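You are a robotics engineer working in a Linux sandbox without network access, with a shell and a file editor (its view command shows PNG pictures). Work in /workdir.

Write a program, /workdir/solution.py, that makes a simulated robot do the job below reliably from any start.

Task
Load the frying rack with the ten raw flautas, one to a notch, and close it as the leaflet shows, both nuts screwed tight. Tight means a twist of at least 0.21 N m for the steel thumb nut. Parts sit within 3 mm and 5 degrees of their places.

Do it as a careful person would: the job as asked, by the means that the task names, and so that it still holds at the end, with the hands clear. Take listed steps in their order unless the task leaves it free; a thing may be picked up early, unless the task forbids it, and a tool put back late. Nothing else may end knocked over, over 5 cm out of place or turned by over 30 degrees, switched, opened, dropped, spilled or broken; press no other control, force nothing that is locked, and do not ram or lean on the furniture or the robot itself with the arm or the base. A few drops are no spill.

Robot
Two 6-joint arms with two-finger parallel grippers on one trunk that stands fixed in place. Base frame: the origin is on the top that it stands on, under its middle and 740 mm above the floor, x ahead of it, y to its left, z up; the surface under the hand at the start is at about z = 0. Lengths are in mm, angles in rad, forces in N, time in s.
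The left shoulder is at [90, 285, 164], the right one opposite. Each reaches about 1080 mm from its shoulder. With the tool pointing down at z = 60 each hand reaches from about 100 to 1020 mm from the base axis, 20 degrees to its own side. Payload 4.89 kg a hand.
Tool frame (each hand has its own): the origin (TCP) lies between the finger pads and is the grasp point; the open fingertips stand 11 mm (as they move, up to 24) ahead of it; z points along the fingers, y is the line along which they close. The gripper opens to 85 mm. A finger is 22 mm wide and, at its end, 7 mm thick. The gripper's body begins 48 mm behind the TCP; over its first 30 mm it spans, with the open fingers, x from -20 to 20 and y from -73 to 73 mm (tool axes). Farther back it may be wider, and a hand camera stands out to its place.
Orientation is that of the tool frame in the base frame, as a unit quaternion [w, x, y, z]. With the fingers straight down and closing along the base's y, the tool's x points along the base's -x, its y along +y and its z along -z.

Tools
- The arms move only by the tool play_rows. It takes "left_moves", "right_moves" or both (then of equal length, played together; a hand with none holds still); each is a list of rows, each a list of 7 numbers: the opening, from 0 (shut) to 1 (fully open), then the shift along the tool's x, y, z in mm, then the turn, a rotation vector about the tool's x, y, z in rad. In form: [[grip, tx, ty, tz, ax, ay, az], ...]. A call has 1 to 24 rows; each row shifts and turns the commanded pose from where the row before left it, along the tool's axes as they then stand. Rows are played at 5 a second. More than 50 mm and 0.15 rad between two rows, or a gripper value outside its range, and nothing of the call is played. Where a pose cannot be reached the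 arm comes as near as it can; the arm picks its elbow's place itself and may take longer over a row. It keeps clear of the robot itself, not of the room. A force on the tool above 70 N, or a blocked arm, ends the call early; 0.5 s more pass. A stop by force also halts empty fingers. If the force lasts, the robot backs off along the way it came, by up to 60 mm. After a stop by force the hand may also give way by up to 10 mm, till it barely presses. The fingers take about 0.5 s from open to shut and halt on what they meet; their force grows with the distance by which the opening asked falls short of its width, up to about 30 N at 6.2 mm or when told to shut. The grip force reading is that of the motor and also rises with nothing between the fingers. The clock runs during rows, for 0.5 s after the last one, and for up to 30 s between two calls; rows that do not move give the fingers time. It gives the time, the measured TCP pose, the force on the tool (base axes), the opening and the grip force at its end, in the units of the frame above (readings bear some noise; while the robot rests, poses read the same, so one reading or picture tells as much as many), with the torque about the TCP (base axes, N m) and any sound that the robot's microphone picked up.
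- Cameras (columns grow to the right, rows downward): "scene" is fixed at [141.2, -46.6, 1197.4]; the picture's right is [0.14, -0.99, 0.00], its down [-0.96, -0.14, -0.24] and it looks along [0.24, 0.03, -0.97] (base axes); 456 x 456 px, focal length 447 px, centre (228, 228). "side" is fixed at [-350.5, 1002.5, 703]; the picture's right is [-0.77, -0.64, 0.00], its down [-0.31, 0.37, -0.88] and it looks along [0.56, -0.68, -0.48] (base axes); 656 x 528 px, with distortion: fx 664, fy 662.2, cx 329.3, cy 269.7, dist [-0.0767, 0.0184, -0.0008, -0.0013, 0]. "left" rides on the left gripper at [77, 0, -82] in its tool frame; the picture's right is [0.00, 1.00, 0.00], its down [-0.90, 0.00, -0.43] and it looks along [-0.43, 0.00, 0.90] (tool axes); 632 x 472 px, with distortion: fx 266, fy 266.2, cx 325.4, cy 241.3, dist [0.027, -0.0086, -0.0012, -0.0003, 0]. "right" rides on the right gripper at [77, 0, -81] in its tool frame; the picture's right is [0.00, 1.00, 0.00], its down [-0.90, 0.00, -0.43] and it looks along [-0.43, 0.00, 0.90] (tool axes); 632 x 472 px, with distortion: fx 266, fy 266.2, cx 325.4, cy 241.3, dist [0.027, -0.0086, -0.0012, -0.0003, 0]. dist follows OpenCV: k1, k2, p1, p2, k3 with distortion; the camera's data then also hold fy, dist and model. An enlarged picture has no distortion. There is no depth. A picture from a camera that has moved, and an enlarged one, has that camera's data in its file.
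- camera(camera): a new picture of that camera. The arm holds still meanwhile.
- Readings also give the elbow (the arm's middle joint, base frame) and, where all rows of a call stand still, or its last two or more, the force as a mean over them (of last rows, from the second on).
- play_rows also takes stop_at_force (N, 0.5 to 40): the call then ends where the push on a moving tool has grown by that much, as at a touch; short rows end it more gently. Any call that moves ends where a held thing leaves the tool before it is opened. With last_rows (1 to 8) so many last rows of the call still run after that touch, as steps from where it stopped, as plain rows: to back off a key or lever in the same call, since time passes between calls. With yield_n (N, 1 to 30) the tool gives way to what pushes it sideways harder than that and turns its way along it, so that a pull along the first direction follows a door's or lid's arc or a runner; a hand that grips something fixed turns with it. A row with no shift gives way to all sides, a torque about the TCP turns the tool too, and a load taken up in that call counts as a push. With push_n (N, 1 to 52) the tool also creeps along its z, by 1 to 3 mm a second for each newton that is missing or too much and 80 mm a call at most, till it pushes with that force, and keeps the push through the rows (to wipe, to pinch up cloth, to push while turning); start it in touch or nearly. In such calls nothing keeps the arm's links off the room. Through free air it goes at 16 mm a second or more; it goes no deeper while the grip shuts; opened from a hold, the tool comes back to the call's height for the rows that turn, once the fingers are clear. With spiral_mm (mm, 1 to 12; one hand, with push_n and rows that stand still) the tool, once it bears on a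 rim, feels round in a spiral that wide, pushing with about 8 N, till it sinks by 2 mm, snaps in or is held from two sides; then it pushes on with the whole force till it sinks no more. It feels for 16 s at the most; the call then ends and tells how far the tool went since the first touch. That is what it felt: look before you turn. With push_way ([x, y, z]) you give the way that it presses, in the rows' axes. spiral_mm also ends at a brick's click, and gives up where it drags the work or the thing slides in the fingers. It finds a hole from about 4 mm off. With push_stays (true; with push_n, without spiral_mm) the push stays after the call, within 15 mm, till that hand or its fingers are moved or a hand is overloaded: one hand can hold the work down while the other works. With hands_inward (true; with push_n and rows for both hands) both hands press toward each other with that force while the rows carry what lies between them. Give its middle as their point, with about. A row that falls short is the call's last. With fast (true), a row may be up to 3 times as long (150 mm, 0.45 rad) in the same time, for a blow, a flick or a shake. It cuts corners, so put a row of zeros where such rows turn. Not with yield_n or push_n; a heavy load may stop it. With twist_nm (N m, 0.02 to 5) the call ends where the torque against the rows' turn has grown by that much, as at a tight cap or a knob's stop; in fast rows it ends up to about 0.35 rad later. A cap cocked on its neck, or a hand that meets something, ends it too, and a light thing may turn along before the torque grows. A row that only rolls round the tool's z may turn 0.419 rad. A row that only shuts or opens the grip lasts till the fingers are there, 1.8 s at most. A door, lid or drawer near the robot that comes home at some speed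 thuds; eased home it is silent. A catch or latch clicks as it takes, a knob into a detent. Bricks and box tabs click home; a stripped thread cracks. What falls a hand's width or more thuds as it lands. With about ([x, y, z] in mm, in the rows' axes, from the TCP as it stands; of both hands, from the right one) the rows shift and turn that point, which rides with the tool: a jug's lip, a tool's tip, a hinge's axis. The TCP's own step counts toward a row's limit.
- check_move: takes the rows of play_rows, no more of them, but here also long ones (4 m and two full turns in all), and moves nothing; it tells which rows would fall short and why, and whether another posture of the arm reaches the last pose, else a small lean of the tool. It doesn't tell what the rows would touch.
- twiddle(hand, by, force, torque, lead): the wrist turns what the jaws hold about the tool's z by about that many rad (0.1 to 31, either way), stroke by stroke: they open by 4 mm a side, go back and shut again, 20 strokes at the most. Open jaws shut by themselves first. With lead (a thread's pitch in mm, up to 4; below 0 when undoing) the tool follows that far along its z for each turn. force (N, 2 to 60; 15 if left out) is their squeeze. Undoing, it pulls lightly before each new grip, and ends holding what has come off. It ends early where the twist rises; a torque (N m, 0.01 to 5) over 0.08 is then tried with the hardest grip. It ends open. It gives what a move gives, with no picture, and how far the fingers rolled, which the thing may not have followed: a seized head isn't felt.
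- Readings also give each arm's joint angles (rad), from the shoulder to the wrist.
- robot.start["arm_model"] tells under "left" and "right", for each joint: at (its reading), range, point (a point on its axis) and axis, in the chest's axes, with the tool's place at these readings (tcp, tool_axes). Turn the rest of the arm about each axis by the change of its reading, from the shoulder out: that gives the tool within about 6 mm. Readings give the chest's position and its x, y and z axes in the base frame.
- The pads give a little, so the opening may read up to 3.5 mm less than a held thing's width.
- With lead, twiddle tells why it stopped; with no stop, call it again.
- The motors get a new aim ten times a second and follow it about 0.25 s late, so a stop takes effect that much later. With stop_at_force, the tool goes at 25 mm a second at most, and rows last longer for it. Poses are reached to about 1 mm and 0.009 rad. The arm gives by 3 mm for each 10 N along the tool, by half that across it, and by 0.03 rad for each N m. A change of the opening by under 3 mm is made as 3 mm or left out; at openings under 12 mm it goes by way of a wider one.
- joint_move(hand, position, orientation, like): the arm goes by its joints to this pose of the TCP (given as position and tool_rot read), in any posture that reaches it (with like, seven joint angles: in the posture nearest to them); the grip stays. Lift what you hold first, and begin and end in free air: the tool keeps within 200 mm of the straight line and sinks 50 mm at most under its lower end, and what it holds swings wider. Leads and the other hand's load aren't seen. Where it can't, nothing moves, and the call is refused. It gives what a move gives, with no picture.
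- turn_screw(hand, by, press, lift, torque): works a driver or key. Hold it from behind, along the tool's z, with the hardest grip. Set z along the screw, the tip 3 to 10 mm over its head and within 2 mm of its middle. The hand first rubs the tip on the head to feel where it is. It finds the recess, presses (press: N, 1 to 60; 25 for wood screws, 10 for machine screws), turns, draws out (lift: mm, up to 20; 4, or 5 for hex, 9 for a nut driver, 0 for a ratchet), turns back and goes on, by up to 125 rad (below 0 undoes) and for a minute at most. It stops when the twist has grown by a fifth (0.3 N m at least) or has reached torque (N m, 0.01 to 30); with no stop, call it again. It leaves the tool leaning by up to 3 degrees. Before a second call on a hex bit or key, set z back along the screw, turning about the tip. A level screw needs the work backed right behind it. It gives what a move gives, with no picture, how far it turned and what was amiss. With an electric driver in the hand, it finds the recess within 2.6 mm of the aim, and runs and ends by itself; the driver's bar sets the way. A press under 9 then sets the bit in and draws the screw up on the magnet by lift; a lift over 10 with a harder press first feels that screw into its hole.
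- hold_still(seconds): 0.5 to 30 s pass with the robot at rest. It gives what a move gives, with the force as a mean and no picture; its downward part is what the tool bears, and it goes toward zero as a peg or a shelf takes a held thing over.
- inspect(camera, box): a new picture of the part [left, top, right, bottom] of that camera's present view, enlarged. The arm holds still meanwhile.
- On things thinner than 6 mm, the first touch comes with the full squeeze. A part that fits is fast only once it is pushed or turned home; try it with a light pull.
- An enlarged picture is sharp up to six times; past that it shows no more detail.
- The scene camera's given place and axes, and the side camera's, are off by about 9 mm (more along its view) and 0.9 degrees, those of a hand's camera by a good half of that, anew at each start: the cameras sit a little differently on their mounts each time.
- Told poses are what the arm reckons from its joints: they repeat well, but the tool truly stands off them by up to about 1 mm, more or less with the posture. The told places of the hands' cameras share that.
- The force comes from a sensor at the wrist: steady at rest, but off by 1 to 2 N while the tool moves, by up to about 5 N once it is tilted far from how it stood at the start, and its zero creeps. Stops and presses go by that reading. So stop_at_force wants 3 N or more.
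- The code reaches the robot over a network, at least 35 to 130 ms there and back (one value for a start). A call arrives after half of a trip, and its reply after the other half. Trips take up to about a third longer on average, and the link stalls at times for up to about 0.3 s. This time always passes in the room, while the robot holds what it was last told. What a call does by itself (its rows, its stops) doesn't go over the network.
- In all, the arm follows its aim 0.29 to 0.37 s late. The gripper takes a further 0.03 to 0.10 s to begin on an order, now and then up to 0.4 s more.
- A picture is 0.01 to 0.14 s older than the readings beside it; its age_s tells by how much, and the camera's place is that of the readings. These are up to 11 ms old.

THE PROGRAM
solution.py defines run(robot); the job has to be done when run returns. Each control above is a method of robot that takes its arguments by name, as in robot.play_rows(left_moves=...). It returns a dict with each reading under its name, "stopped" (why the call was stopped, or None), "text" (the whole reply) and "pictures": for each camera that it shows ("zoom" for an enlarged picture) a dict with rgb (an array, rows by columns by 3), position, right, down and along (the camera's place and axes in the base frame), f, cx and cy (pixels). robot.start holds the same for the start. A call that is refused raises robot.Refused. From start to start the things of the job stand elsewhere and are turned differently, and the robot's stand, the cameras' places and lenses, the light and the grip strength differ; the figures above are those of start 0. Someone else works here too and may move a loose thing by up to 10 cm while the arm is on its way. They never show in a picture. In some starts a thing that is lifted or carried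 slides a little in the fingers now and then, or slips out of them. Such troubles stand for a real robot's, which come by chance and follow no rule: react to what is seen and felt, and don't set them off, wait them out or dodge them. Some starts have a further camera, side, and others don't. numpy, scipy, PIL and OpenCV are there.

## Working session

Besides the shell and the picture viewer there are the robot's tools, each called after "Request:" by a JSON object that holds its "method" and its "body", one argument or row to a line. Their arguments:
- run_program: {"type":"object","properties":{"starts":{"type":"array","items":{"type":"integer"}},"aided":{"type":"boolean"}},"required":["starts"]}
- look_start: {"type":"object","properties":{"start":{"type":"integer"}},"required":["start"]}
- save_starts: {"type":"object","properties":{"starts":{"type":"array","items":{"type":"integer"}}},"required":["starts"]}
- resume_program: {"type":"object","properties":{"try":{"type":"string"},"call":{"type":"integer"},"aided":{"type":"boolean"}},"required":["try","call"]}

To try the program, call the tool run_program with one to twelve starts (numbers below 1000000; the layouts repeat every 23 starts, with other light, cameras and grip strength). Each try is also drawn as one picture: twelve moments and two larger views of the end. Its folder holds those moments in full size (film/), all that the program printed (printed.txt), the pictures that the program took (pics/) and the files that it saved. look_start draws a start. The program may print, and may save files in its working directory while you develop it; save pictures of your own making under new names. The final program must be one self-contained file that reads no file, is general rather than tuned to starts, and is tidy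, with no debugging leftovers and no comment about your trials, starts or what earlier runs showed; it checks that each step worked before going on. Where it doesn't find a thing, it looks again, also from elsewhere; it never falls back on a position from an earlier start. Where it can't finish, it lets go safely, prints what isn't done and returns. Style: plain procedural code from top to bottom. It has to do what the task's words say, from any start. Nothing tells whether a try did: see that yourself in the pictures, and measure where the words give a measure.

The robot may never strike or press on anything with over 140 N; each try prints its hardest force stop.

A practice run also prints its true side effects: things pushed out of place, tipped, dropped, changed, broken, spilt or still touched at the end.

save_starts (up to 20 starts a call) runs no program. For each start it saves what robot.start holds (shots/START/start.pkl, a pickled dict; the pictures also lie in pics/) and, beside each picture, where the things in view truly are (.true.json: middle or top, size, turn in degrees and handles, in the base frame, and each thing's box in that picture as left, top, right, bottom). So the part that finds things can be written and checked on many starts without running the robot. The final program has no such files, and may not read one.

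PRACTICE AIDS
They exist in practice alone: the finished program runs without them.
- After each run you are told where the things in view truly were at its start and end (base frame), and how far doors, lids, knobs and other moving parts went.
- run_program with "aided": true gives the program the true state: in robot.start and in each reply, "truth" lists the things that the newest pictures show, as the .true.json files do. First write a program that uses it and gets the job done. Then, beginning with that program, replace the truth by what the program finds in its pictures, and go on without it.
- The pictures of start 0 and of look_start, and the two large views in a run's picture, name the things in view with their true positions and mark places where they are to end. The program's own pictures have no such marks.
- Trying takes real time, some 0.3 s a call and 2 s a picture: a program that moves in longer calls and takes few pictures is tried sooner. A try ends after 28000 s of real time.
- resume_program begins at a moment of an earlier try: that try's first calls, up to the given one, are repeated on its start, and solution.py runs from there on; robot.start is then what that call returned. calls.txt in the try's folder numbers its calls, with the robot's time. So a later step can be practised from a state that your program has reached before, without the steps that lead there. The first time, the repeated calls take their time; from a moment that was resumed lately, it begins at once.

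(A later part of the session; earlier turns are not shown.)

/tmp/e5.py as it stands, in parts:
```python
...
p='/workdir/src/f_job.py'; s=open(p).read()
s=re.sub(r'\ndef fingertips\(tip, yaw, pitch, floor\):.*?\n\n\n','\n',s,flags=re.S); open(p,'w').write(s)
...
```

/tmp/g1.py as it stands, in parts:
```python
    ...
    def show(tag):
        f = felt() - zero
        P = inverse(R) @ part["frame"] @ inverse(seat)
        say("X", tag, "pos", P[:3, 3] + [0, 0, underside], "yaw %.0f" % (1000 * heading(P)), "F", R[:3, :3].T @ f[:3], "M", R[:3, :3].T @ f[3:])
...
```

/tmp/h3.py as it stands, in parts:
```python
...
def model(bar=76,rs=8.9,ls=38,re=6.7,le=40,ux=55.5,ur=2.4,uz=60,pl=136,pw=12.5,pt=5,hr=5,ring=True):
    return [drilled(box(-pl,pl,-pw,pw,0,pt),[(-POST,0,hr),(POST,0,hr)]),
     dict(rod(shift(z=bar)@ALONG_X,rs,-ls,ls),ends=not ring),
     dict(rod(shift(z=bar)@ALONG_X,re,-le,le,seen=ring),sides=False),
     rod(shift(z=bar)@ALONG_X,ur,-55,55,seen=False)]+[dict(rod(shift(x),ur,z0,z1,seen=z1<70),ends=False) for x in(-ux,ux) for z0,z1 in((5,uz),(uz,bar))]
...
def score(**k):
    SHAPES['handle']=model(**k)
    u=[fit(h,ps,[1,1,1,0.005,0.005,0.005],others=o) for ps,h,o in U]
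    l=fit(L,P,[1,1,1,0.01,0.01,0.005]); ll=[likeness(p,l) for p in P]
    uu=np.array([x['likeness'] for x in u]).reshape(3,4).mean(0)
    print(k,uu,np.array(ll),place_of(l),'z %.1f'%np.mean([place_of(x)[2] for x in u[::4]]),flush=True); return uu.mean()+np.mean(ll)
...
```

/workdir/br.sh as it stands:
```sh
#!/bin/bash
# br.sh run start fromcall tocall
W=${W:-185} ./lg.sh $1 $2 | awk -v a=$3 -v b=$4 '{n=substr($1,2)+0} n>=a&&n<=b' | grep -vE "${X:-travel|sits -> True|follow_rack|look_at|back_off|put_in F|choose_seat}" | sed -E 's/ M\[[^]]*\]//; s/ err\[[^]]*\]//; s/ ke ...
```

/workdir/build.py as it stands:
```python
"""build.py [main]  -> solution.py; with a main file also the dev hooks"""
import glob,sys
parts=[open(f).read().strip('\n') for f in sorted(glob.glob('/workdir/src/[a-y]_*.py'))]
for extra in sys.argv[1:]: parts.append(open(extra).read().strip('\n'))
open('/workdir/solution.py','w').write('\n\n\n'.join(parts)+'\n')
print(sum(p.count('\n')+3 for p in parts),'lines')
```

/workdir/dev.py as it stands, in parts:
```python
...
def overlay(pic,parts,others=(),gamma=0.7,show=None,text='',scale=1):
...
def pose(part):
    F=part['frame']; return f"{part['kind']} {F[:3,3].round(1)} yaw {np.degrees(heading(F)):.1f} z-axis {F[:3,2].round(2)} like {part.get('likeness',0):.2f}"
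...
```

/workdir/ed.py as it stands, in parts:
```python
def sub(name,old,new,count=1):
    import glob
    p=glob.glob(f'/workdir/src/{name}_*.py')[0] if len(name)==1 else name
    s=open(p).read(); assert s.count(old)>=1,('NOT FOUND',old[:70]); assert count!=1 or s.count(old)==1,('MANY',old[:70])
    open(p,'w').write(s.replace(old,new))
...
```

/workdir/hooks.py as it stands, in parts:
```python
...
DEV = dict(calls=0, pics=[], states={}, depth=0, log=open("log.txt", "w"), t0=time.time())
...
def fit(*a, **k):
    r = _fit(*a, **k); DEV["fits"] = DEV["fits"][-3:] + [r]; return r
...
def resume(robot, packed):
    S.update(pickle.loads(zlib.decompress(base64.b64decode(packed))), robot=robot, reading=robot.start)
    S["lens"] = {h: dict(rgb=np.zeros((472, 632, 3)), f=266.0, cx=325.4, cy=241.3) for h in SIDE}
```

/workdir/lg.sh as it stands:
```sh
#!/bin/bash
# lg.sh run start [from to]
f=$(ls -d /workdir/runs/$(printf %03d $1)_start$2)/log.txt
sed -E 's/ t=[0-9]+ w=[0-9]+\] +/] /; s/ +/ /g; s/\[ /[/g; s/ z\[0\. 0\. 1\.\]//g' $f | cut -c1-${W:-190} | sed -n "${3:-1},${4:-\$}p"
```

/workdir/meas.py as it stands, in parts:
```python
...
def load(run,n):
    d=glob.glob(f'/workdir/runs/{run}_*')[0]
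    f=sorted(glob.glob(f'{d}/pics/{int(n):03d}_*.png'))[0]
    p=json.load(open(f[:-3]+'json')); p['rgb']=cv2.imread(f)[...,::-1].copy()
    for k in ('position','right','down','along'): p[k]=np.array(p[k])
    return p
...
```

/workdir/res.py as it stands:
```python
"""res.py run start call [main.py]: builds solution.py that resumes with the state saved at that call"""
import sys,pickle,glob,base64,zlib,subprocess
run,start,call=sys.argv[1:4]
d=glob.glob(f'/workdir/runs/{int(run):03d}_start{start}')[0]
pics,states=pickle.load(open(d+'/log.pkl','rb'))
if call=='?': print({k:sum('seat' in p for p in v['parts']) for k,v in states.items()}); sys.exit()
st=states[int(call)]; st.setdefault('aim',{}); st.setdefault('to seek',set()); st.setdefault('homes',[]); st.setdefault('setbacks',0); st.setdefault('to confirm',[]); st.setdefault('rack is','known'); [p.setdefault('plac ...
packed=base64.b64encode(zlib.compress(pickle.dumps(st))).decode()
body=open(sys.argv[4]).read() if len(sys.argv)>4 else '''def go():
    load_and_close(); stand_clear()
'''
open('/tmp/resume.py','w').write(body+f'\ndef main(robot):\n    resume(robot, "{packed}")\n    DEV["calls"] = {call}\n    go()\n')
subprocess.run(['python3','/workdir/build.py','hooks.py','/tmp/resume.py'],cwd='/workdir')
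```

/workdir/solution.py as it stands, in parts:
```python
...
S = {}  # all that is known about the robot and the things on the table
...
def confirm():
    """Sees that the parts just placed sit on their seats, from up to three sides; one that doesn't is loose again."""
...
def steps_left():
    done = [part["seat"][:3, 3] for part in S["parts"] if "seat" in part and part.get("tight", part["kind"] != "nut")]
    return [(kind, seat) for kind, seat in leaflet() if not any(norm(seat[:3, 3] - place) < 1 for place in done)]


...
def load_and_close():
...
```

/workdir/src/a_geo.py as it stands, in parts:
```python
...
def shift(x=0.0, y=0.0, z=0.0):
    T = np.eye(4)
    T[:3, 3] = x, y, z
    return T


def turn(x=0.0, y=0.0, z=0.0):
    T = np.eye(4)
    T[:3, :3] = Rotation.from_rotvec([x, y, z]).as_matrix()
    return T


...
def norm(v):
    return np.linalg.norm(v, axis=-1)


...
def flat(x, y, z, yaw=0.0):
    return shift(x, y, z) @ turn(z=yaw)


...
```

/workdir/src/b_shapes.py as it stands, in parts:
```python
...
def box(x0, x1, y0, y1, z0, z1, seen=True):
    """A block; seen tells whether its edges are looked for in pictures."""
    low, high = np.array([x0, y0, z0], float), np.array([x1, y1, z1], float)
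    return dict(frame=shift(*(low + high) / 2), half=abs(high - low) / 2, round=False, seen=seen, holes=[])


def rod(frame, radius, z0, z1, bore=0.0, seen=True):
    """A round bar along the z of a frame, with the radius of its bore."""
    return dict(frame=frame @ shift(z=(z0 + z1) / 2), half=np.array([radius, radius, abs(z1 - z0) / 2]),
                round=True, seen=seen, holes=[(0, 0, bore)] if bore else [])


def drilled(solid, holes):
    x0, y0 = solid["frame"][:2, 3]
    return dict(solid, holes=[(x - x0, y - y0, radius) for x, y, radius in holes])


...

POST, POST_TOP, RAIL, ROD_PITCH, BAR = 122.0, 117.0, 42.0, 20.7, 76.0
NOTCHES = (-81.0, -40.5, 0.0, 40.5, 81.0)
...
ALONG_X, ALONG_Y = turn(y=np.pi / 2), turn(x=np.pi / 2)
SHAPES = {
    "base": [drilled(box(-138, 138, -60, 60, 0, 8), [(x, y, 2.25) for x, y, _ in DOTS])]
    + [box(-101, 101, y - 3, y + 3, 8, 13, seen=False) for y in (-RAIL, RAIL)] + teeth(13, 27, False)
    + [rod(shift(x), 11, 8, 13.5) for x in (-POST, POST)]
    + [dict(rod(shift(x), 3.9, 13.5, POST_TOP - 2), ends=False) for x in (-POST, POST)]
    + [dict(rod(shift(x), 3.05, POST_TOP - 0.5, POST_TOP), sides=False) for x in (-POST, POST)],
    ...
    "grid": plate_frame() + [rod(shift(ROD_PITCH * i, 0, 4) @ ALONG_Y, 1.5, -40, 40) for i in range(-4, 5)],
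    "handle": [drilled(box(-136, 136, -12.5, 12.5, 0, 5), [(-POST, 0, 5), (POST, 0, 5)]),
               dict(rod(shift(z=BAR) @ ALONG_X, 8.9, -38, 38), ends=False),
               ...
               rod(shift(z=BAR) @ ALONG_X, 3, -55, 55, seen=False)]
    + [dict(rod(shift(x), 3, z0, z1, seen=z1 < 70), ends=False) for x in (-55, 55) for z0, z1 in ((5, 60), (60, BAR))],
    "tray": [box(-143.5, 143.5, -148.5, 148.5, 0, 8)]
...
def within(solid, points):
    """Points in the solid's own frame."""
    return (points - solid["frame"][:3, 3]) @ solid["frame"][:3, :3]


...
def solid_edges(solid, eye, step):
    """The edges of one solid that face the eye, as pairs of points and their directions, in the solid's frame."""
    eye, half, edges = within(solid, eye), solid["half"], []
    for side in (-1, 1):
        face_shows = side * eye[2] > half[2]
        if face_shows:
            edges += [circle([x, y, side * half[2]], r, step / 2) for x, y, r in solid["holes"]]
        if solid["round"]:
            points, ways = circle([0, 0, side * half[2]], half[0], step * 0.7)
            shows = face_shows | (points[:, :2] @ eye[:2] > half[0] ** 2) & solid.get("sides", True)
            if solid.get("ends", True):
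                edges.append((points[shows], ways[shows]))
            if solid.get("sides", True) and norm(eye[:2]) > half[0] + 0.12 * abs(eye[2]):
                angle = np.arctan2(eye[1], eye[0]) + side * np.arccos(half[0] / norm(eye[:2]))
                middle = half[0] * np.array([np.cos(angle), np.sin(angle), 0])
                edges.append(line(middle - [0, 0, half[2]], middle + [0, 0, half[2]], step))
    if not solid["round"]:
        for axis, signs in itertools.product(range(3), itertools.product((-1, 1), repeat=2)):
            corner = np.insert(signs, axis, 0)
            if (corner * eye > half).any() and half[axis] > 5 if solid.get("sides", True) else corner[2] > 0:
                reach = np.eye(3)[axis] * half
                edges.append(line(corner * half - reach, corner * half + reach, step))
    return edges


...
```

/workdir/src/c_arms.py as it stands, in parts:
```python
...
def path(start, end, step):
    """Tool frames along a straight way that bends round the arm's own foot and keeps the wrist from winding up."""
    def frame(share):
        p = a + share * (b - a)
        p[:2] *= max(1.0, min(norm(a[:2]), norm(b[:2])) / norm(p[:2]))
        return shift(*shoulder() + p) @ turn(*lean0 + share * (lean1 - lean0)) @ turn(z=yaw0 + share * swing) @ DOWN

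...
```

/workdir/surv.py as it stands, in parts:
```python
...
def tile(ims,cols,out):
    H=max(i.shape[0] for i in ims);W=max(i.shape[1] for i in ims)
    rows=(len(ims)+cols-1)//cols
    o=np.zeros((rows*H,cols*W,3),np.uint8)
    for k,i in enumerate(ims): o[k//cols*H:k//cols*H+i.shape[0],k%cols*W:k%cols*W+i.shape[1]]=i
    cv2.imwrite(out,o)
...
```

```bash
cd /workdir; cat > /tmp/h4.py <<'E'
exec(open('/tmp/h3.py').read().split("def score")[0])
SHAPES['handle']=model(ur=2.7,pw=12.8)
L=dict(kind='handle',frame=flat(479,-245,8+12.7,np.radians(-89.8))@turn(x=1.618),askew=True)
L=fit(L,P,[2,0.5,0.2,0.0,0.005,0.005]); print(pose(L))
tile([overlay(p,[L],scale=2,show='handle') for p in P[:2]],2,'v/s.png')
E
python3 /tmp/h4.py; grep -i handle runs/028_start166/*.txt | grep -v "^runs/028_start166/log" | head
```

```text
handle [ 479.1 -244.1   20.4] yaw -89.8 z-axis [-1.   -0.   -0.06] like 0.49
runs/028_start166/printed.txt:Trying again: the handle left the fingers
runs/028_start166/printed.txt:Trying again: the fingers had no room round a handle
runs/028_start166/printed.txt:Trying again: the fingers had no room round a handle
runs/028_start166/printed.txt:Trying again: the fingers had no room round a handle
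runs/028_start166/printed.txt:Trying again: the fingers had no room round a handle
runs/028_start166/printed.txt:Trying again: the fingers had no room round a handle
runs/028_start166/printed.txt:Trying again: the fingers had no room round a handle
runs/028_start166/printed.txt:Trying again: the fingers had no room round a handle
runs/028_start166/printed.txt:Trying again: the fingers had no room round a handle
runs/028_start166/printed.txt:Trying again: the fingers had no room round a handle
```

View /workdir/v/s.png

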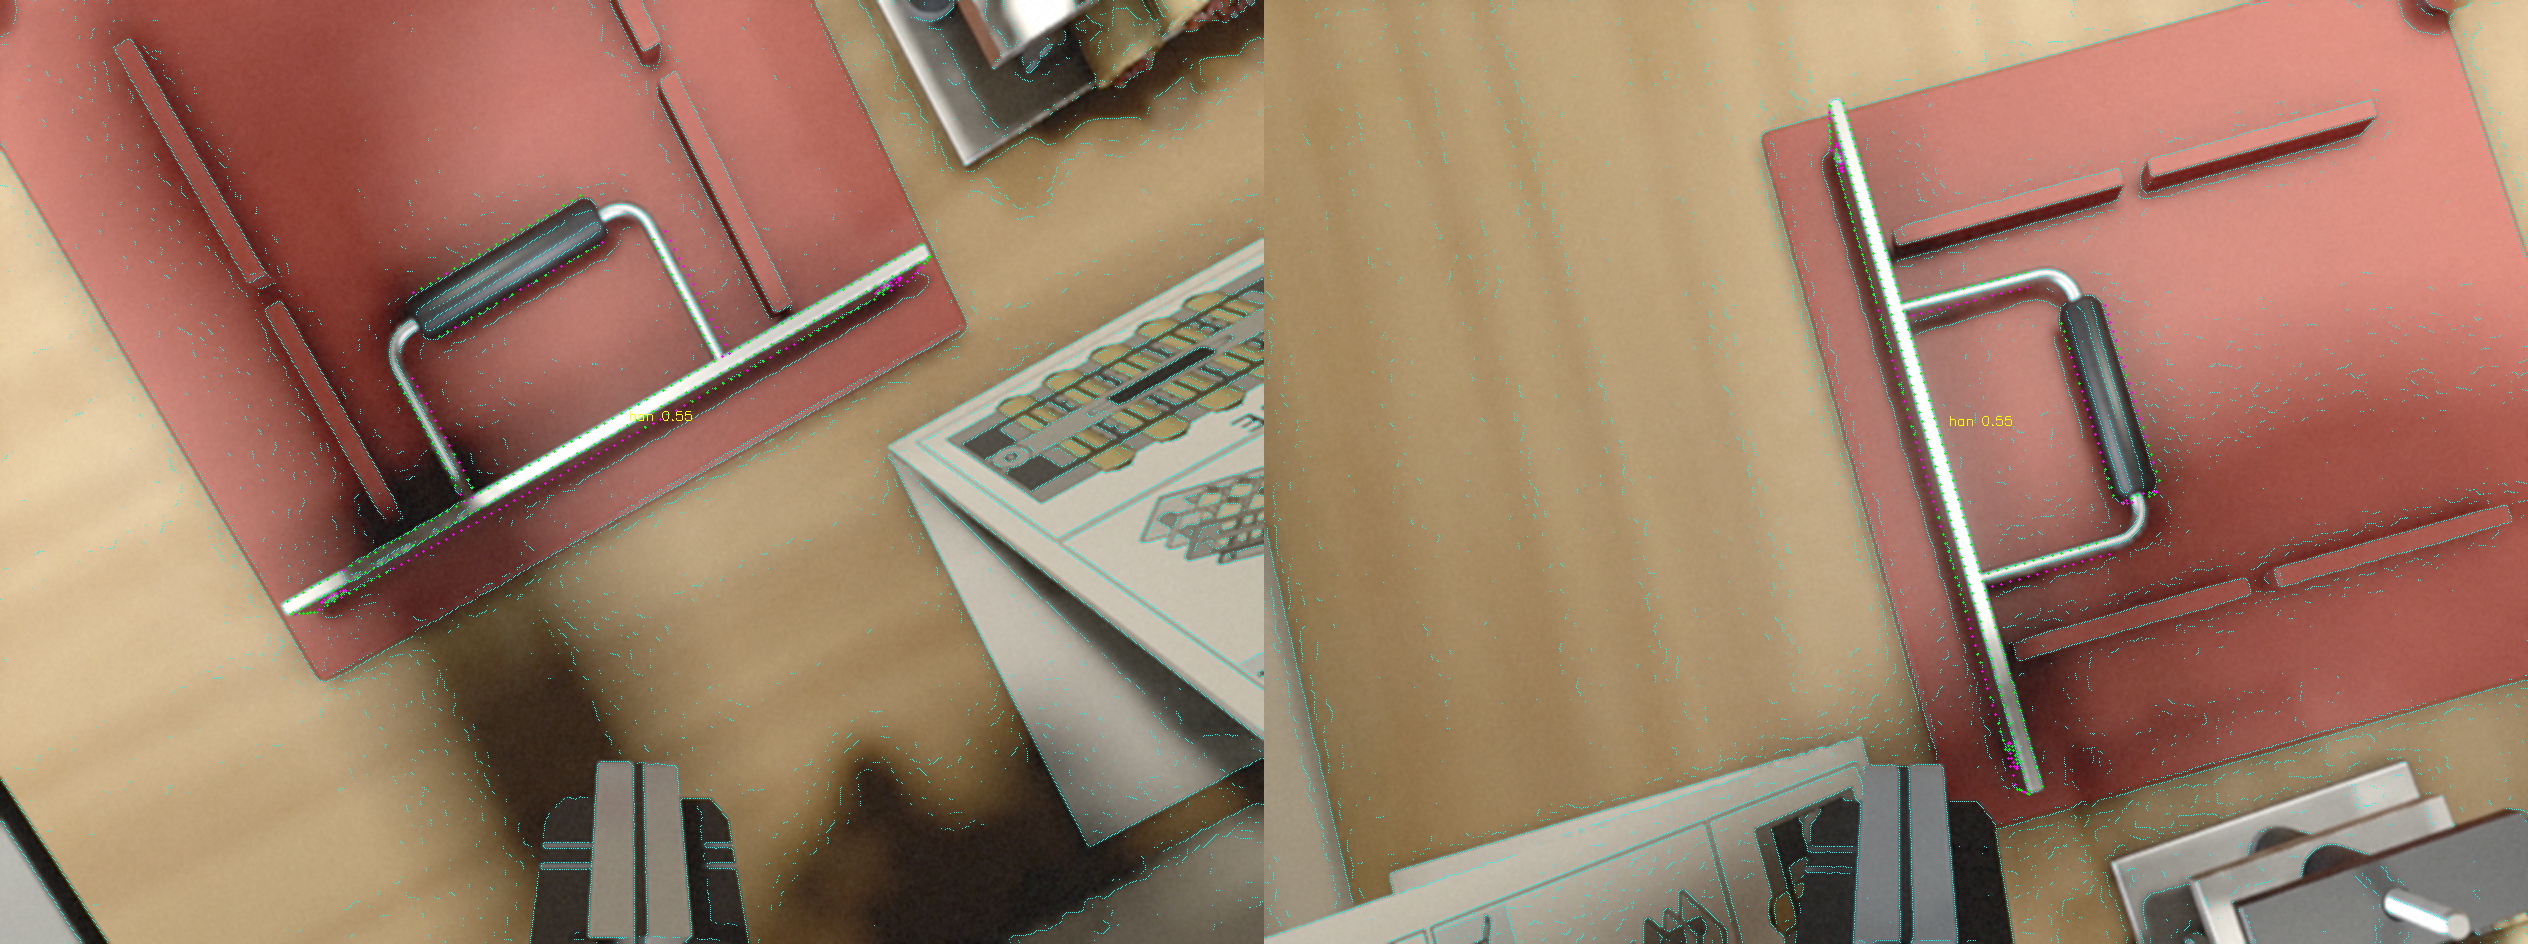

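```bash
cd /workdir; cat > /tmp/e1.py <<'E'
import sys; sys.path.insert(0,'/workdir')
from ed import *
sub('b','''    """The edges of one solid that face the eye, as pairs of points and their directions, in the solid's frame."""
    eye, half, edges = within(solid, eye), solid["half"], []
    for side in (-1, 1):
        face_shows = side * eye[2] > half[2]''','''    """The edges of one solid that face the eye, as pairs of points and their directions, in the solid's frame.
    A polished face that is seen at a glancing angle mirrors what it stands on, and doesn't show."""
    eye, half, edges = within(solid, eye), solid["half"], []
    before = half + 0.45 * norm(eye) * solid.get("polished", False)
    for side in (-1, 1):
        face_shows = side * eye[2] > before[2]''')
sub('b','''if (corner * eye > half).any() and half[axis] > 5 if''','''if (corner * eye > before).any() and half[axis] > 5 if''')
E
cat ed.py; ls src; python3 /tmp/e1.py
cat > /tmp/h5.py <<'E'
exec(open('/tmp/h3.py').read().split("def model")[0])
def model(bar=76,rs=8.9,ls=38,re=6.7,le=40,ux=55.5,ur=2.3,uz=60,pl=136,pw=12.7,pt=5,hr=5,pol=True,br=3):
    return [dict(drilled(box(-pl,pl,-pw,pw,0,pt),[(-POST,0,hr),(POST,0,hr)]),polished=pol),
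     dict(rod(shift(z=bar)@ALONG_X,rs,-ls,ls),ends=False),
     dict(rod(shift(z=bar)@ALONG_X,re,-le,le),sides=False),
     rod(shift(z=bar)@ALONG_X,br,-55,55,seen=False)]+[dict(rod(shift(x),ur,z0,z1,seen=z1<70),ends=False) for x in(-ux,ux) for z0,z1 in((5,uz),(uz,bar))]
SHAPES['handle']=model()
exec("U=[]"+open('/tmp/h3.py').read().split("U=[]")[1].split("for k in [dict(ur=3")[0])
for k in [dict(pol=False),{},dict(ur=1.8),dict(ur=2),dict(ur=2.7),dict(ur=3),dict(bar=75),dict(bar=77),dict(rs=8.5),dict(re=6),dict(br=3.5),dict(pt=5.5),dict(pw=12.5),dict(pw=13),dict(ux=55),dict(ux=56)]: score(**k)
E
python3 /tmp/h5.py
```

```text
def sub(name,old,new,count=1):
    import glob
    p=glob.glob(f'/workdir/src/{name}_*.py')[0] if len(name)==1 else name
    s=open(p).read(); assert s.count(old)>=1,('NOT FOUND',old[:70]); assert count!=1 or s.count(old)==1,('MANY',old[:70])
    open(p,'w').write(s.replace(old,new))
def func(name,fn,new):
    """replace a whole top-level function"""
    import glob,re
    p=glob.glob(f'/workdir/src/{name}_*.py')[0]; s=open(p).read()
    m=re.search(r'^def '+fn+r'\(.*?(?=\n\n\n\S|\n*\Z)',s,re.S|re.M); assert m,fn
    open(p,'w').write(s[:m.start()]+new.strip('\n')+s[m.end():])
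a_geo.py
b_shapes.py
c_arms.py
d_vision.py
e_find.py
f_job.py
{'pol': False} [0.73 0.65 0.59 0.75] [0.56 0.56 0.5 ] [ 478.63 -245.35   16.79] z 7.3
{} [0.73 0.65 0.59 0.75] [0.6  0.62 0.55] [ 478.98 -245.32   18.34] z 7.3
{'ur': 1.8} [0.73 0.63 0.56 0.75] [0.81 0.71 0.79] [ 479.17 -245.45   19.67] z 7.3
{'ur': 2} [0.73 0.64 0.56 0.75] [0.72 0.66 0.7 ] [ 479.09 -245.46   19.13] z 7.3
{'ur': 2.7} [0.73 0.65 0.56 0.75] [0.63 0.58 0.56] [ 479.15 -244.19   19.57] z 7.3
{'ur': 3} [0.73 0.57 0.54 0.75] [0.62 0.57 0.58] [ 479.14 -243.81   19.54] z 7.3
{'bar': 75} [0.73 0.65 0.6  0.76] [0.6  0.61 0.55] [ 478.85 -244.88   19.21] z 7.4
{'bar': 77} [0.73 0.56 0.6  0.74] [0.62 0.62 0.57] [ 479.2  -245.59   18.08] z 7.3
{'rs': 8.5} [0.74 0.64 0.56 0.75] [0.59 0.62 0.54] [ 479.07 -245.28   18.69] z 7.5
{'re': 6} [0.73 0.6  0.5  0.75] [0.6  0.63 0.55] [ 478.98 -245.28   18.36] z 7.2
{'br': 3.5} [0.73 0.65 0.59 0.75] [0.6  0.63 0.55] [ 478.99 -245.27   18.37] z 7.3
{'pt': 5.5} [0.73 0.65 0.59 0.75] [0.61 0.62 0.55] [ 479.13 -245.37   18.2 ] z 6.9
{'pw': 12.5} [0.7  0.6  0.58 0.73] [0.59 0.62 0.55] [ 478.96 -245.34   18.36] z 7.3
{'pw': 13} [0.75 0.63 0.63 0.77] [0.6  0.62 0.55] [ 479.01 -245.27   18.32] z 7.1
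{'ux': 55} [0.73 0.65 0.59 0.75] [0.66 0.59 0.6 ] [ 479.04 -245.19   18.71] z 7.3
{'ux': 56} [0.73 0.54 0.59 0.75] [0.58 0.58 0.61] [ 479.01 -245.57   18.58] z 7.3
```

```bash
cd /workdir; cat > /tmp/e2.py <<'E'
import sys; sys.path.insert(0,'/workdir')
from ed import *
sub('b','''    "handle": [drilled(box(-136, 136, -12.5, 12.5, 0, 5), [(-POST, 0, 5), (POST, 0, 5)]),''','''    "handle": [dict(drilled(box(-136, 136, -12.8, 12.8, 0, 5), [(-POST, 0, 5), (POST, 0, 5)]), polished=True),''')
sub('b','''    + [dict(rod(shift(x), 3, z0, z1, seen=z1 < 70), ends=False) for x in (-55, 55) for z0, z1 in ((5, 60), (60, BAR))],''',
'''    + [dict(rod(shift(x), 1.8, 5, 60), ends=False) for x in (-55.3, 55.3)]
    + [rod(shift(x), 3, 60, BAR, seen=False) for x in (-55.3, 55.3)],''')
sub('b','122.0, 117.0, 42.0, 20.7, 76.0','122.0, 117.0, 42.0, 20.7, 75.7')
E
python3 /tmp/e2.py; python3 /tmp/t8.py
```

```text
== 28 164 61 tier 5.4s 10
   tier [338.3 -23.3  32. ] yaw 77.5 z-axis [0. 0. 1.] like 0.57 
       -> tier [337.7 -25.9  34.3] yaw 77.4 z-axis [-0.02 -0.11  0.99] like 0.80 1.2s
   tier [346.1  11.8  35. ] yaw 77.5 z-axis [0. 0. 1.] like 0.43 
       -> tier [346.1  11.6  37.1] yaw 77.5 z-axis [0. 0. 1.] like 0.43 1.2s
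   tier [328.5 -67.4  30.9] yaw 77.4 z-axis [0. 0. 1.] like 0.39 
       -> tier [328.5 -67.4  32.4] yaw 77.4 z-axis [0. 0. 1.] like 0.38 1.2s
   view 62 tier [337.7 -25.9  33.5] yaw 77.4 z-axis [-0.01 -0.1   0.99] like 0.72 True [0.78, 0.72] True 2.6s
     cost 8.2 room 6.9 op 30.0 [ 0.1  -0.01  0.  ] [-45.   0.  -3.] 0.1s
     cost 8.8 room 6.9 op 30.0 [ 0.1  -0.01  0.  ] [-45.   0.  -3.] 0.2s
     cost 11.4 room 7.3 op 30.0 [ 0.1  -0.01  0.  ] [-45.    0.    1.5] 0.3s
     cost 11.9 room 7.3 op 30.0 [ 0.1  -0.01  0.  ] [-45.    0.    1.5] 0.4s
== 28 165 122 grid 5.3s 12
   grid [ 406.5 -188.1   19.2] yaw 99.4 z-axis [0. 0. 1.] like 0.85 
       -> grid [ 406.5 -188.1   19.2] yaw 99.4 z-axis [0. 0. 1.] like 0.85 4.2s
   grid [ 409.9 -208.5   18.7] yaw 99.4 z-axis [0. 0. 1.] like 0.66 
       -> grid [ 406.5 -188.1   19.2] yaw 99.4 z-axis [0. 0. 1.] like 0.85 4.2s
   grid [ 403.2 -167.7   18.9] yaw 99.4 z-axis [0. 0. 1.] like 0.63 
       -> grid [ 406.5 -188.1   19.2] yaw 99.4 z-axis [0. 0. 1.] like 0.85 4.2s
   view 123 grid [ 406.4 -187.9   19.2] yaw 99.4 z-axis [0. 0. 1.] like 0.67 False [0.84, 0.67] True 8.8s
     cost 3.6 room 8.0 op 54.4 [ 0. -0.  0.] [20.7 22.5 -3. ] 0.1s
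     cost 3.6 room 8.0 op 54.4 [ 0. -0.  0.] [ 20.7 -22.5  -3. ] 0.1s
     cost 3.6 room 6.3 op 54.4 [ 0. -0.  0.] [-20.7  22.5  -3. ] 0.2s
     cost 3.6 room 3.0 op 54.4 [ 0. -0.  0.] [-20.7 -22.5  -3. ] 0.2s
== 28 166 132 handle 1.9s 10
   handle [ 479.3 -245.3   18.7] yaw -89.8 z-axis [-1.   -0.   -0.05] like 0.87 
       -> handle [ 479.3 -245.3   18.5] yaw -89.8 z-axis [-1.   -0.   -0.05] like 0.87 0.5s
   handle [ 479.2 -219.6   17.6] yaw -89.8 z-axis [-1.   -0.   -0.05] like 0.55 
       -> handle [ 479.2 -219.5   16.7] yaw -89.8 z-axis [-1.   -0.   -0.05] like 0.55 0.5s
   handle [ 479.4 -269.9   17.8] yaw -89.8 z-axis [-1.   -0.   -0.05] like 0.49 
       -> handle [ 479.3 -269.9   17.4] yaw -89.8 z-axis [-1.   -0.   -0.05] like 0.49 0.5s
   view 133 handle [ 479.1 -245.3   19.3] yaw -89.8 z-axis [-1.   -0.   -0.05] like 0.76 False [0.84, 0.76] True 1.3s
   view 134 handle [ 479.2 -245.4   19.6] yaw -89.8 z-axis [-1.   -0.   -0.05] like 0.72 False [0.85, 0.72] True 1.3s
     cost 24.6 room 4.7 op 40.0 [ 0. -0.  0.] [ 0.   -3.   75.84] 0.2s
     cost 24.7 room 4.7 op 40.0 [-0. -0. -0.] [ 0.   -3.   75.84] 0.2s
     cost 23.4 room 1.7 op 40.0 [ 0. -0.  0.] [ 0.   -5.99 75.98] 0.3s
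     cost 23.5 room 1.7 op 40.0 [-0. -0. -0.] [ 0.   -5.99 75.98] 0.3s
== 28 167 65 tier 5.5s 5
   tier [304.1  -8.4  19.3] yaw 0.6 z-axis [ 0.   -0.32  0.95] like 0.57 
       -> tier [303.9  -7.5  20.5] yaw 0.5 z-axis [-0.   -0.44  0.9 ] like 0.79 1.2s
   tier [332.7  -7.9  21. ] yaw 0.7 z-axis [ 0.   -0.32  0.95] like 0.34 
       -> tier [332.7  -7.8  20.1] yaw 0.7 z-axis [ 0.   -0.32  0.95] like 0.33 1.2s
   tier [274.7  -8.6  20.7] yaw 0.6 z-axis [ 0.   -0.32  0.95] like 0.30 
       -> tier [274.8  -8.6  20. ] yaw 0.6 z-axis [ 0.   -0.32  0.95] like 0.31 1.2s
   view 67 tier [304.1  -7.8  20.9] yaw 0.6 z-axis [ 0.   -0.44  0.9 ] like 0.74 True [0.76, 0.74] True 2.7s
   view 68 tier [304.   -7.5  20.6] yaw 0.6 z-axis [ 0.   -0.44  0.9 ] like 0.76 True [0.79, 0.76] True 2.7s
     cost 0.7 room 9.5 op 30.0 [0.46 0.   0.  ] [-0.  0. -3.] 0.0s
     cost 1.5 room 9.5 op 30.0 [0.46 0.   0.  ] [-0.  0. -3.] 0.1s
     cost 3.9 room 13.5 op 30.0 [0.46 0.   0.  ] [-0.   0.   1.5] 0.1s
     cost 4.6 room 13.5 op 30.0 [0.46 0.   0.  ] [-0.   0.   1.5] 0.1s
```

```bash
cd /workdir; cat > resm.py <<'E'
"""resm.py go.py run:start:call ...: builds solution.py that resumes with whichever saved state fits robot.start"""
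import sys,pickle,glob,base64,zlib,subprocess,os
import numpy as np
table=[]
for arg in sys.argv[2:]:
    run,start,call=arg.split(':')
    d=glob.glob(f'/workdir/runs/{int(run):03d}_start{start}')[0]
    c='/tmp/cache/'+d.split('/')[-1]+'/states.pkl'
    states=pickle.load(open(c,'rb')) if os.path.exists(c) else pickle.load(open(d+'/log.pkl','rb'))[1]
    st=states[int(call)]; st.setdefault('homes',[]); st.setdefault('setbacks',0); st.setdefault('to seek',set())
    table.append((st['aim'][st['hand']][:3,3].round(1).tolist(),st['hand'],int(call),base64.b64encode(zlib.compress(pickle.dumps(st))).decode()))
    print(arg,table[-1][:3],st['to seek'],len(st['homes']),[(p['kind'],p['frame'][:3,3].round()) for p in st['parts'] if 'seat' not in p and p['kind'] in('tier','grid','handle')])
open('/tmp/resume.py','w').write(open(sys.argv[1]).read()+f'''
def main(robot):
    spot, hand, n, packed = min({table!r}, key=lambda e: norm(np.array(robot.start[e[1] + "_position"]) - e[0]))
    resume(robot, packed)
    DEV["calls"] = n
    DEV["limit"] = n + 260
    go()
''')
subprocess.run(['python3','/workdir/build.py','hooks.py','/tmp/resume.py'],cwd='/workdir')
E
cat > /tmp/g1.py <<'E'
def go():
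    global leaflet
    _leaflet, n = leaflet, 19 - len(steps_left()) + 1
    leaflet = lambda: _leaflet()[:n]
    load_and_close()
    if S["to confirm"]: confirm()
E
for a in "166 672" "164 306" "165 717" "167 347"; do set -- $a; python3 res.py 28 $1 '?'; ./br.sh 28 $1 $(($2-25)) $(($2+3)) | tail -12; done
```

```text
{108: 0, 130: 1, 131: 1, 153: 2, 154: 2, 176: 3, 177: 3, 199: 4, 200: 4, 222: 5, 223: 5, 244: 5, 281: 6, 282: 6, 298: 6, 334: 7, 335: 7, 350: 7, 385: 8, 386: 8, 409: 9, 410: 9, 431: 10, 432: 10, 453: 11, 454: 11, 463: 11, 491: 12, 492: 12, 513: 13, 514: 13, 543: 14, 544: 14, 561: 14, 601: 15, 602: 15, 621: 15, 655: 16, 656: 16, 672: 16, 752: 16, 768: 16, 780: 16, 792: 16, 804: 16, 816: 16, 828: 16, 844: 16, 860: 16, 880: 16, 896: 16, 916: 16, 936: 16, 948: 16, 968: 16, 980: 16, 992: 16, 1004: 16}
[657] set_opening -> 40 None at [406.1 66.6 170.1] F[0.4 0.6 0.2] w40.0 g0.1
[658] choose_grip -> right [handle[493.6 -244.9 7.5] yaw89.9 L0.77, T[493.6 -244.9 93.5] yaw1.57 lean[0. -0.], 18]
[661] refit -> True [pic130] handle[493.5 -244.7 7.8] yaw89.9 L0.73
[662] feel -> False at [495. -245.1 139.7] F[0.2 1. 0.1] w40.0 g0.1
[663] refit -> True [pic130, pic131] handle[493.6 -244.8 7.9] yaw89.8 L0.67
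[665] feel -> False at [493.5 -245.2 95.2] F[0.2 0.7 -0.3] w40.0 g0.2
[666] set_opening -> 0 None at [493.4 -245.2 95.4] F[-0.2 0.9 0.4] w17.7 g27.4
[667] DROP handle[494.1 -244.5 52.3] yaw89.8 L0.67 low
[668] set_opening -> 26 None at [494.2 -244.9 139.8] F[0.7 0.9 -0.2] w26.0 g0.1
[669] set_opening -> 0.0 None at [494.2 -244.9 139.7] F[0.5 0.7 -0.2] w0.0 g22.0
[670] forget handle[494.1 -244.5 52.2] yaw89.8 L0.67
[672] ==== FILL handle [0. 0. 89.5]
{115: 0, 137: 1, 138: 1, 160: 2, 161: 2, 183: 3, 184: 3, 206: 4, 207: 4, 229: 5, 230: 5, 259: 6, 260: 6, 287: 7, 288: 7, 306: 7, 324: 7, 342: 7, 360: 7, 378: 7, 396: 7, 414: 7, 432: 7, 450: 7, 468: 7, 486: 7, 504: 7, 522: 7, 540: 7, 558: 7, 576: 7, 594: 7, 612: 7, 632: 7}
[289] choose_grip -> right [tier[318.6 -243.5 19.5] yaw90.6 L0.84, T[318.6 -243.5 40.5] yaw1.58 lean[0. 0.], 14]
[292] refit -> True [pic59] tier[318.3 -243.3 19.2] yaw90.7 L0.76
[293] feel -> False at [318.8 -243.1 85.6] F[0.3 0.4 0.3] w29.6 g0.1
[294] refit -> True [pic59, pic60] tier[318.4 -243.4 19.3] yaw90.7 L0.74
[296] feel -> False at [319.1 -242.8 41.1] F[0. 0.3 -0.1] w29.6 g0.1
[297] set_opening -> 0 None at [319. -242.8 41.1] F[-0.2 -0.1 -0.1] w13.9 g27.5
[301] DROP tier[350.7 -27.7 143. ] yaw86.4 z[-0. -0. 1.] L0.74 share 0.64
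[302] set_opening -> 22 None at [351. -27.1 163.8] F[0.2 0.2 0.7] w22.4 g0.1
[303] set_opening -> 0.0 None at [351. -27. 164.8] F[0.2 0.4 0.7] w0.0 g22.6
[304] put_in raised Setback the tier left the fingers
[304] forget tier[351. -27.5 143. ] yaw86.4 z[-0. -0. 1.] L0.74
[306] ==== FILL tier [0. 0. 43.5]
{101: 0, 123: 1, 124: 1, 146: 2, 147: 2, 156: 2, 185: 3, 186: 3, 208: 4, 209: 4, 231: 5, 232: 5, 257: 5, 303: 6, 304: 6, 344: 7, 345: 7, 360: 7, 395: 8, 396: 8, 419: 9, 420: 9, 441: 10, 442: 10, 463: 11, 464: 11, 485: 12, 486: 12, 507: 13, 508: 13, 551: 13, 579: 13, 631: 13, 658: 14, 659: 14, 697: 15, 698: 15, 717: 15, 736: 15, 755: 15, 774: 15, 793: 15, 812: 15, 831: 15, 850: 15, 869: 15, 888: 15, 907: 15, 926: 15, 945: 15, 964: 15, 983: 15, 1002: 15, 1021: 15, 1040: 15, 1061: 15}
[700] choose_grip -> right [grid[420.8 -245.6 18.3] yaw90.0 L0.83, T[398.3 -245.6 36.3] yaw0.00 lean[0. -0.], 44.40]
[703] refit -> True [pic120] grid[420.6 -245.8 19.6] yaw90.0 L0.69
[704] feel -> False at [398.6 -245.7 82.8] F[0.5 -0.7 0.3] w54.5 g0.1
[705] refit -> True [pic120, pic121] grid[420.6 -245.6 19.7] yaw90.0 L0.68
[707] feel -> False at [398.4 -245.7 38.3] F[0.1 0.5 1.5] w54.5 g0.0
[708] set_opening -> 0 None at [398.2 -245.8 38.3] F[0.4 -0.3 0.4] w44.8 g40.0
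[712] DROP grid[408.6 -185.9 142.6] yaw109.5 z[-0. -0. 1.] L0.68 share 0.14
[713] set_opening -> 52.4 None at [387.6 -193.4 161. ] F[0.3 -1. 0. ] w52.8 g0.1
[714] set_opening -> 0.0 None at [387.6 -193.4 161. ] F[0.6 -0.6 0. ] w0.0 g31.4
[715] put_in raised Setback the grid left the fingers
[715] forget grid[408.8 -185.9 142.4] yaw109.5 z[-0. -0. 1.] L0.68
[717] ==== FILL grid [0. 0. 81.5]
{109: 0, 131: 1, 132: 1, 154: 2, 155: 2, 177: 3, 178: 3, 200: 4, 201: 4, 223: 5, 224: 5, 267: 6, 268: 6, 291: 6, 327: 7, 328: 7, 347: 7, 532: 7}
[330] choose_grip -> right [tier[314.6 -245.2 21.2] yaw90.0 L0.82, T[314.6 -245.2 42.2] yaw1.57 lean[0. 0.], 14]
[333] refit -> True [pic63] tier[315.1 -245.6 20.6] yaw90.0 L0.78
[334] feel -> False at [315.5 -245.2 86.9] F[-0.3 0.5 0.2] w30.0 g0.2
[335] refit -> True [pic63, pic64] tier[315.3 -245.5 20.5] yaw90.0 L0.76
[337] feel -> False at [315.8 -245.5 41.9] F[-0.3 0.8 -0.3] w30.0 g0.0
[338] set_opening -> 0 None at [315.7 -245.5 41.8] F[-0.6 0.2 -0.2] w14.0 g26.3
[342] DROP tier[314.7 -30.1 143.3] yaw17.2 z[0. -0. 1.] L0.76 share 0.60
[343] set_opening -> 22 None at [314.7 -30.1 164.6] F[-0.1 1. -0.5] w21.6 g0.1
[344] set_opening -> 0.0 None at [314.7 -30.1 164.5] F[0. 1. -0.4] w0.0 g21.7
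[345] put_in raised Setback the tier left the fingers
[345] forget tier[314.7 -30.1 143.2] yaw17.2 z[0. -0. 1.] L0.76
[347] ==== FILL tier [0. 0. 43.5]
```

```bash
cd /workdir; python3 resm.py /tmp/g1.py 28:166:672 28:164:306 28:165:717 28:167:347; ls -la solution.py; python3 -c "import ast;ast.parse(open('/workdir/solution.py').read())"
```

```text
1847 lines
28:166:672 ([493.9, -244.7, 209.3], 'right', 672) {'handle'} 13 []
28:164:306 ([350.4, -27.2, 234.3], 'right', 306) {'tier'} 13 [('grid', array([ 424., -242.,   19.])), ('handle', array([ 497., -241.,    7.]))]
28:165:717 ([387.4, -193.2, 230.8], 'right', 717) {'grid'} 13 [('handle', array([ 493., -246.,    8.]))]
28:167:347 ([314.7, -30.0, 234.7], 'right', 347) {'tier'} 13 [('grid', array([ 420., -245.,   21.])), ('handle', array([ 493., -245.,    8.]))]
-rw-r--r-- 1 agent agent 121336 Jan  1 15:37 solution.py
```

Request:
{"method": "resume_program", "body": {
  "try": "028_start164",
  "call": 306
}}

```text
start 164: the program ran to its end; ended at 495 s after 38 calls; force stops 0; side effects: none; picture: runs/029_start164/film.png
truly, at the start (base frame, mm): rack base middle [367.0, 80.0, 59.0], turned -96.0 degrees; raw flauta middle [284.0, 464.0, 20.0], turned -90.0 degrees; raw flauta middle [284.0, 417.0, 20.0], turned -90.0 degrees; raw flauta middle [284.0, 370.0, 20.0], turned -90.0 degrees; raw flauta middle [285.0, 323.0, 20.0], turned -90.0 degrees; raw flauta middle [285.0, 276.0, 20.0], turned -90.0 degrees; dark spacer middle [261.0, 20.0, 15.0], turned -60.0 degrees; dark spacer middle [211.0, -34.0, 15.0], turned -60.0 degrees; raw flauta middle [434.0, 464.0, 20.0], turned -90.0 degrees; raw flauta middle [434.0, 417.0, 20.0], turned -90.0 degrees; raw flauta middle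 [434.0, 370.0, 20.0], turned -90.0 degrees; raw flauta middle [435.0, 323.0, 20.0], turned -90.0 degrees; raw flauta middle [435.0, 276.0, 20.0], turned -90.0 degrees; dark spacer middle [184.0, -321.0, 15.0], turned -5.0 degrees; dark spacer middle [189.0, -246.0, 15.0], turned 132.0 degrees; notched tier middle [319.0, -244.0, 31.0], turned -89.0 degrees
truly, at the end (base frame, mm): rack base middle [367.0, 80.0, 59.0], turned -96.0 degrees; raw flauta middle [359.0, -1.0, 26.0], turned -96.0 degrees; raw flauta middle [367.0, 80.0, 26.0], turned -96.0 degrees; raw flauta middle [363.0, 39.0, 26.0], turned -96.0 degrees; raw flauta middle [375.0, 160.0, 26.0], turned -96.0 degrees; raw flauta middle [373.0, 121.0, 26.0], turned -98.0 degrees; dark spacer middle [379.0, 202.0, 29.0], turned -17.0 degrees; dark spacer middle [355.0, -42.0, 29.0], turned -70.0 degrees; raw flauta middle [434.0, 464.0, 20.0], turned -90.0 degrees; raw flauta middle [434.0, 417.0, 20.0], turned -90.0 degrees; raw flauta middle [434.0, 370.0, 20.0], turned -90.0 degrees; raw flauta middle [435.0, 323.0, 20.0], turned -90.0 degrees; raw flauta middle [435.0, 276.0, 20.0], turned -90.0 degrees; dark spacer middle [184.0, -321.0, 15.0], turned -5.0 degrees; dark spacer middle [189.0, -246.0, 15.0], turned 132.0 degrees; notched tier middle [367.0, 80.0, 55.0], turned -96.0 degrees
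```

```bash
cd /workdir; ls runs | tail -2
```

```text
028_start167
029_start164
```

```bash
cd /workdir; ls -la solution.py; ./br.sh 29 164 300 400 | head -50
```

```text
-rw-r--r-- 1 agent agent 121336 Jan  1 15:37 solution.py
[306] ==== FILL tier [0. 0. 43.5]
[310] candidates -> tier 20: [338. -23. 32.]0.58 [341. -25. 33.]0.44 [346. 12. 35.]0.43 [336. -24. 34.]0.42 [329. -68. 31.]0.39 [355. 51. 37.]0.38 [355. 51. 36.]0.37 [332. -54. 27.]0.33
[314] note tier[338.5 -23.2 31.7] yaw77.5 L0.58 -> True ['tier[337.9 -26.1 33.7] yaw77.4 z[-0.01 -0.1 0.99] L0.70', 'tier[337.9 -26.1 33.7] yaw77.4 z[-0.01 -0.1 0.99] L0.70']
[315] set_opening -> 30 None at [452.7 -16.7 248.8] F[-0.1 -0.1 0.1] w29.9 g0.0
[316] choose_grip -> right [tier[337.9 -26.1 33.7] yaw77.4 z[-0.01 -0.1 0.99] L0.70, T[327.8 -71.9 50.1] yaw1.35 lean[0.1 -0.01], 14]
[319] refit -> True [pic2] tier[337.5 -26.1 33.6] yaw77.5 z[-0.01 -0.11 0.99] L0.82
[320] feel -> False at [327.3 -77.5 94.7] F[0.3 0.4 0.4] w29.9 g0.1
[321] refit -> True [pic2, pic3] tier[337.6 -26.1 33.7] yaw77.5 z[-0.01 -0.11 0.99] L0.82
[323] feel -> False at [328.2 -72.7 49.9] F[0.4 0.2 0. ] w29.9 g0.2
[324] set_opening -> 0 None at [328.2 -72.7 49.9] F[-0.2 -0.1 0.4] w13.9 g28.2
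[329] look_in_hand -> True pic4 [-45.71 -0.1 20.63] rot[9. 0. -1000.]
[330] feel -> False at [361.7 34.9 148.3] F[0. 0.5 -2.8] w13.9 g27.7
[331] look_in_hand -> True pic5 [-45.72 -0.16 20.52] rot[10. 0. -1000.]
[333] feel -> False at [361.2 35.5 136.3] F[0.6 0.5 -2.7] w13.9 g28.0
[334] feel -> False at [361. 35.3 132.4] F[0.2 0.2 -3.4] w13.9 g27.7
[335] feel -> False at [361.1 34.5 114.1] F[0.4 0.8 -2.7] w13.9 g27.7
[336] feel -> False at [361.3 35.3 110.4] F[0.1 0.2 -0.8] w13.9 g27.9
[337] rub False at [361.1 35.5 109.1] F[2.2 -0.1 -3.1] w13.9 g28.5 [-0.11 0.44 0.03]
[338] feel -> False at [361.5 35.1 108.8] F[1.5 0.7 -3.6] w13.9 g28.4
[339] feel -> False at [361.5 35. 105.8] F[1.2 0.5 -3.1] w13.9 g27.9
[340] feel -> False at [361.4 34.2 70.1] F[0.8 0.6 -2.5] w13.9 g28.0
[341] feel -> True at [361.6 34.2 64.4] F[0.8 0.9 -2. ] w13.9 g28.1
[341] slide_down -> height 0.1
[342] set_opening -> 24 None at [361.6 34.2 64.4] F[0.3 0.6 -0.2] w24.5 g0.0
[344] END base[366. 79.6 -0.1] yaw84.3 L0.00 
[344] END grid[423.8 -242. 18.5] yaw90.7 L0.87 
[344] END handle[496.8 -241.3 6.6] yaw90.6 L0.78 
[344] END tray[367.1 -242.6 1.5] yaw0.6 L0.81 
[344] END spacer[188.4 -245.5 14.7] yaw0.0 L0.94 
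[344] END spacer[183.3 -320.6 14.7] yaw0.0 L0.93 
[344] END nut[133.3 -310.9 13.3] yaw0.0 L0.83 
[344] END nut[227.3 -390.4 21.6] yaw0.0 L0.81 
[344] END spacer[353.8 -41.8 28.4] yaw39.3 L0.87 seated
[344] END spacer[378.2 201. 28.4] yaw54.3 L0.91 seated
[344] END flauta[357.9 -1. 25.4] yaw-5.7 L0.78 seated
[344] END flauta[362. 39.3 25.4] yaw-5.7 L0.88 seated
[344] END flauta[374.1 160.2 25.4] yaw-5.7 L0.88 seated
[344] END flauta[370.1 119.9 25.4] yaw-5.7 L0.88 seated
[344] END flauta[433.2 465. 19.6] yaw0.2 z[-0. -0. 1.] L0.82 
[344] END flauta[366. 79.6 25.4] yaw-5.7 L0.79 seated
[344] END flauta[433.6 418.1 19.4] yaw0.2 L0.79 
[344] END flauta[433.8 371.2 19.4] yaw0.4 L0.79 
[344] END flauta[434.1 277.2 20.5] yaw0.3 L0.77 
[344] END flauta[433.8 324.1 20.4] yaw0.4 L0.75 
[344] END board[359.7 370. 0.7] yaw0.3 L0.70 
[344] END tier[366. 79.6 43.4] yaw84.3 L0.82 seated
```

Request:
{"method": "resume_program", "body": {
  "try": "028_start166",
  "call": 672
}}

```text
start 166: the program ran to its end; ended at 1379 s after 260 calls; force stops 0; side effects: none; picture: runs/030_start166/film.png
truly, at the start (base frame, mm): rack base middle [383.0, 65.0, 59.0], turned -87.0 degrees; raw flauta middle [285.0, 482.0, 20.0], turned -89.0 degrees; raw flauta middle [286.0, 435.0, 20.0], turned -89.0 degrees; raw flauta middle [287.0, 388.0, 20.0], turned -89.0 degrees; raw flauta middle [288.0, 341.0, 20.0], turned -89.0 degrees; raw flauta middle [289.0, 294.0, 20.0], turned -89.0 degrees; dark spacer middle [197.0, 20.0, 15.0], turned -170.0 degrees; dark spacer middle [224.0, -38.0, 15.0], turned 131.0 degrees; raw flauta middle [435.0, 485.0, 20.0], turned -89.0 degrees; raw flauta middle [436.0, 438.0, 20.0], turned -89.0 degrees; raw flauta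 middle [437.0, 391.0, 20.0], turned -89.0 degrees; raw flauta middle [438.0, 344.0, 20.0], turned -89.0 degrees; raw flauta middle [439.0, 297.0, 20.0], turned -89.0 degrees; dark spacer middle [180.0, -209.0, 15.0], turned -46.0 degrees; dark spacer middle [239.0, -223.0, 23.0], turned -55.0 degrees; notched tier middle [315.0, -245.0, 31.0], turned -90.0 degrees
truly, at the end (base frame, mm): rack base middle [383.0, 65.0, 59.0], turned -87.0 degrees; raw flauta middle [384.0, 25.0, 26.0], turned -87.0 degrees; raw flauta middle [386.0, -16.0, 26.0], turned -87.0 degrees; raw flauta middle [379.0, 146.0, 26.0], turned -87.0 degrees; raw flauta middle [381.0, 105.0, 26.0], turned -87.0 degrees; raw flauta middle [383.0, 63.0, 26.0], turned -87.0 degrees; dark spacer middle [376.0, 187.0, 67.0], turned 178.0 degrees; dark spacer middle [389.0, -57.0, 67.0], turned -20.0 degrees; raw flauta middle [388.0, -16.0, 64.0], turned -87.0 degrees; raw flauta middle [378.0, 146.0, 64.0], turned -87.0 degrees; raw flauta middle [381.0, 106.0, 64.0], turned -87.0 degrees; raw flauta middle [382.0, 65.0, 64.0], turned -87.0 degrees; raw flauta middle [385.0, 25.0, 64.0], turned -87.0 degrees; dark spacer middle [389.0, -58.0, 29.0], turned -19.0 degrees; dark spacer middle [377.0, 186.0, 29.0], turned -18.0 degrees; notched tier middle [382.0, 65.0, 55.0], turned -87.0 degrees
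Trying again: the handle isn't where it was
Trying again: the handle isn't where it was
Trying again: the handle isn't where it was
Trying again: the handle left the fingers
Trying again: the fingers missed the handle
Trying again: the handle left the fingers
Trying again: the handle left the fingers
Trying again: the fingers missed the handle
Trying again: the handle isn't where it was
Trying again: the handle left the fingers
Trying again: the handle left the fingers
 ~~~~~~~~~^^^^^^
  File "solution.py", line 462, in reachable
    return passes(raised(aim(), 230), raised(stations[0], 230), *stations)
  File "solution.py", line 457, in passes
    "fall short" in key for key in call("check_move", **{S["hand"] + "_moves": rows_for(frames)}))
                                   ~~~~^^^^^^^^^^^^^^^^^^^^^^^^^^^^^^^^^^^^^^^^^^^^^^^^^^^^^^^^^^
  File "solution.py", line 1778, in call
    if DEV["calls"] > DEV.get("limit", 1600): raise RuntimeError("call limit")
                                              ^^^^^^^^^^^^^^^^^^^^^^^^^^^^^^^^
RuntimeError: call limit
```

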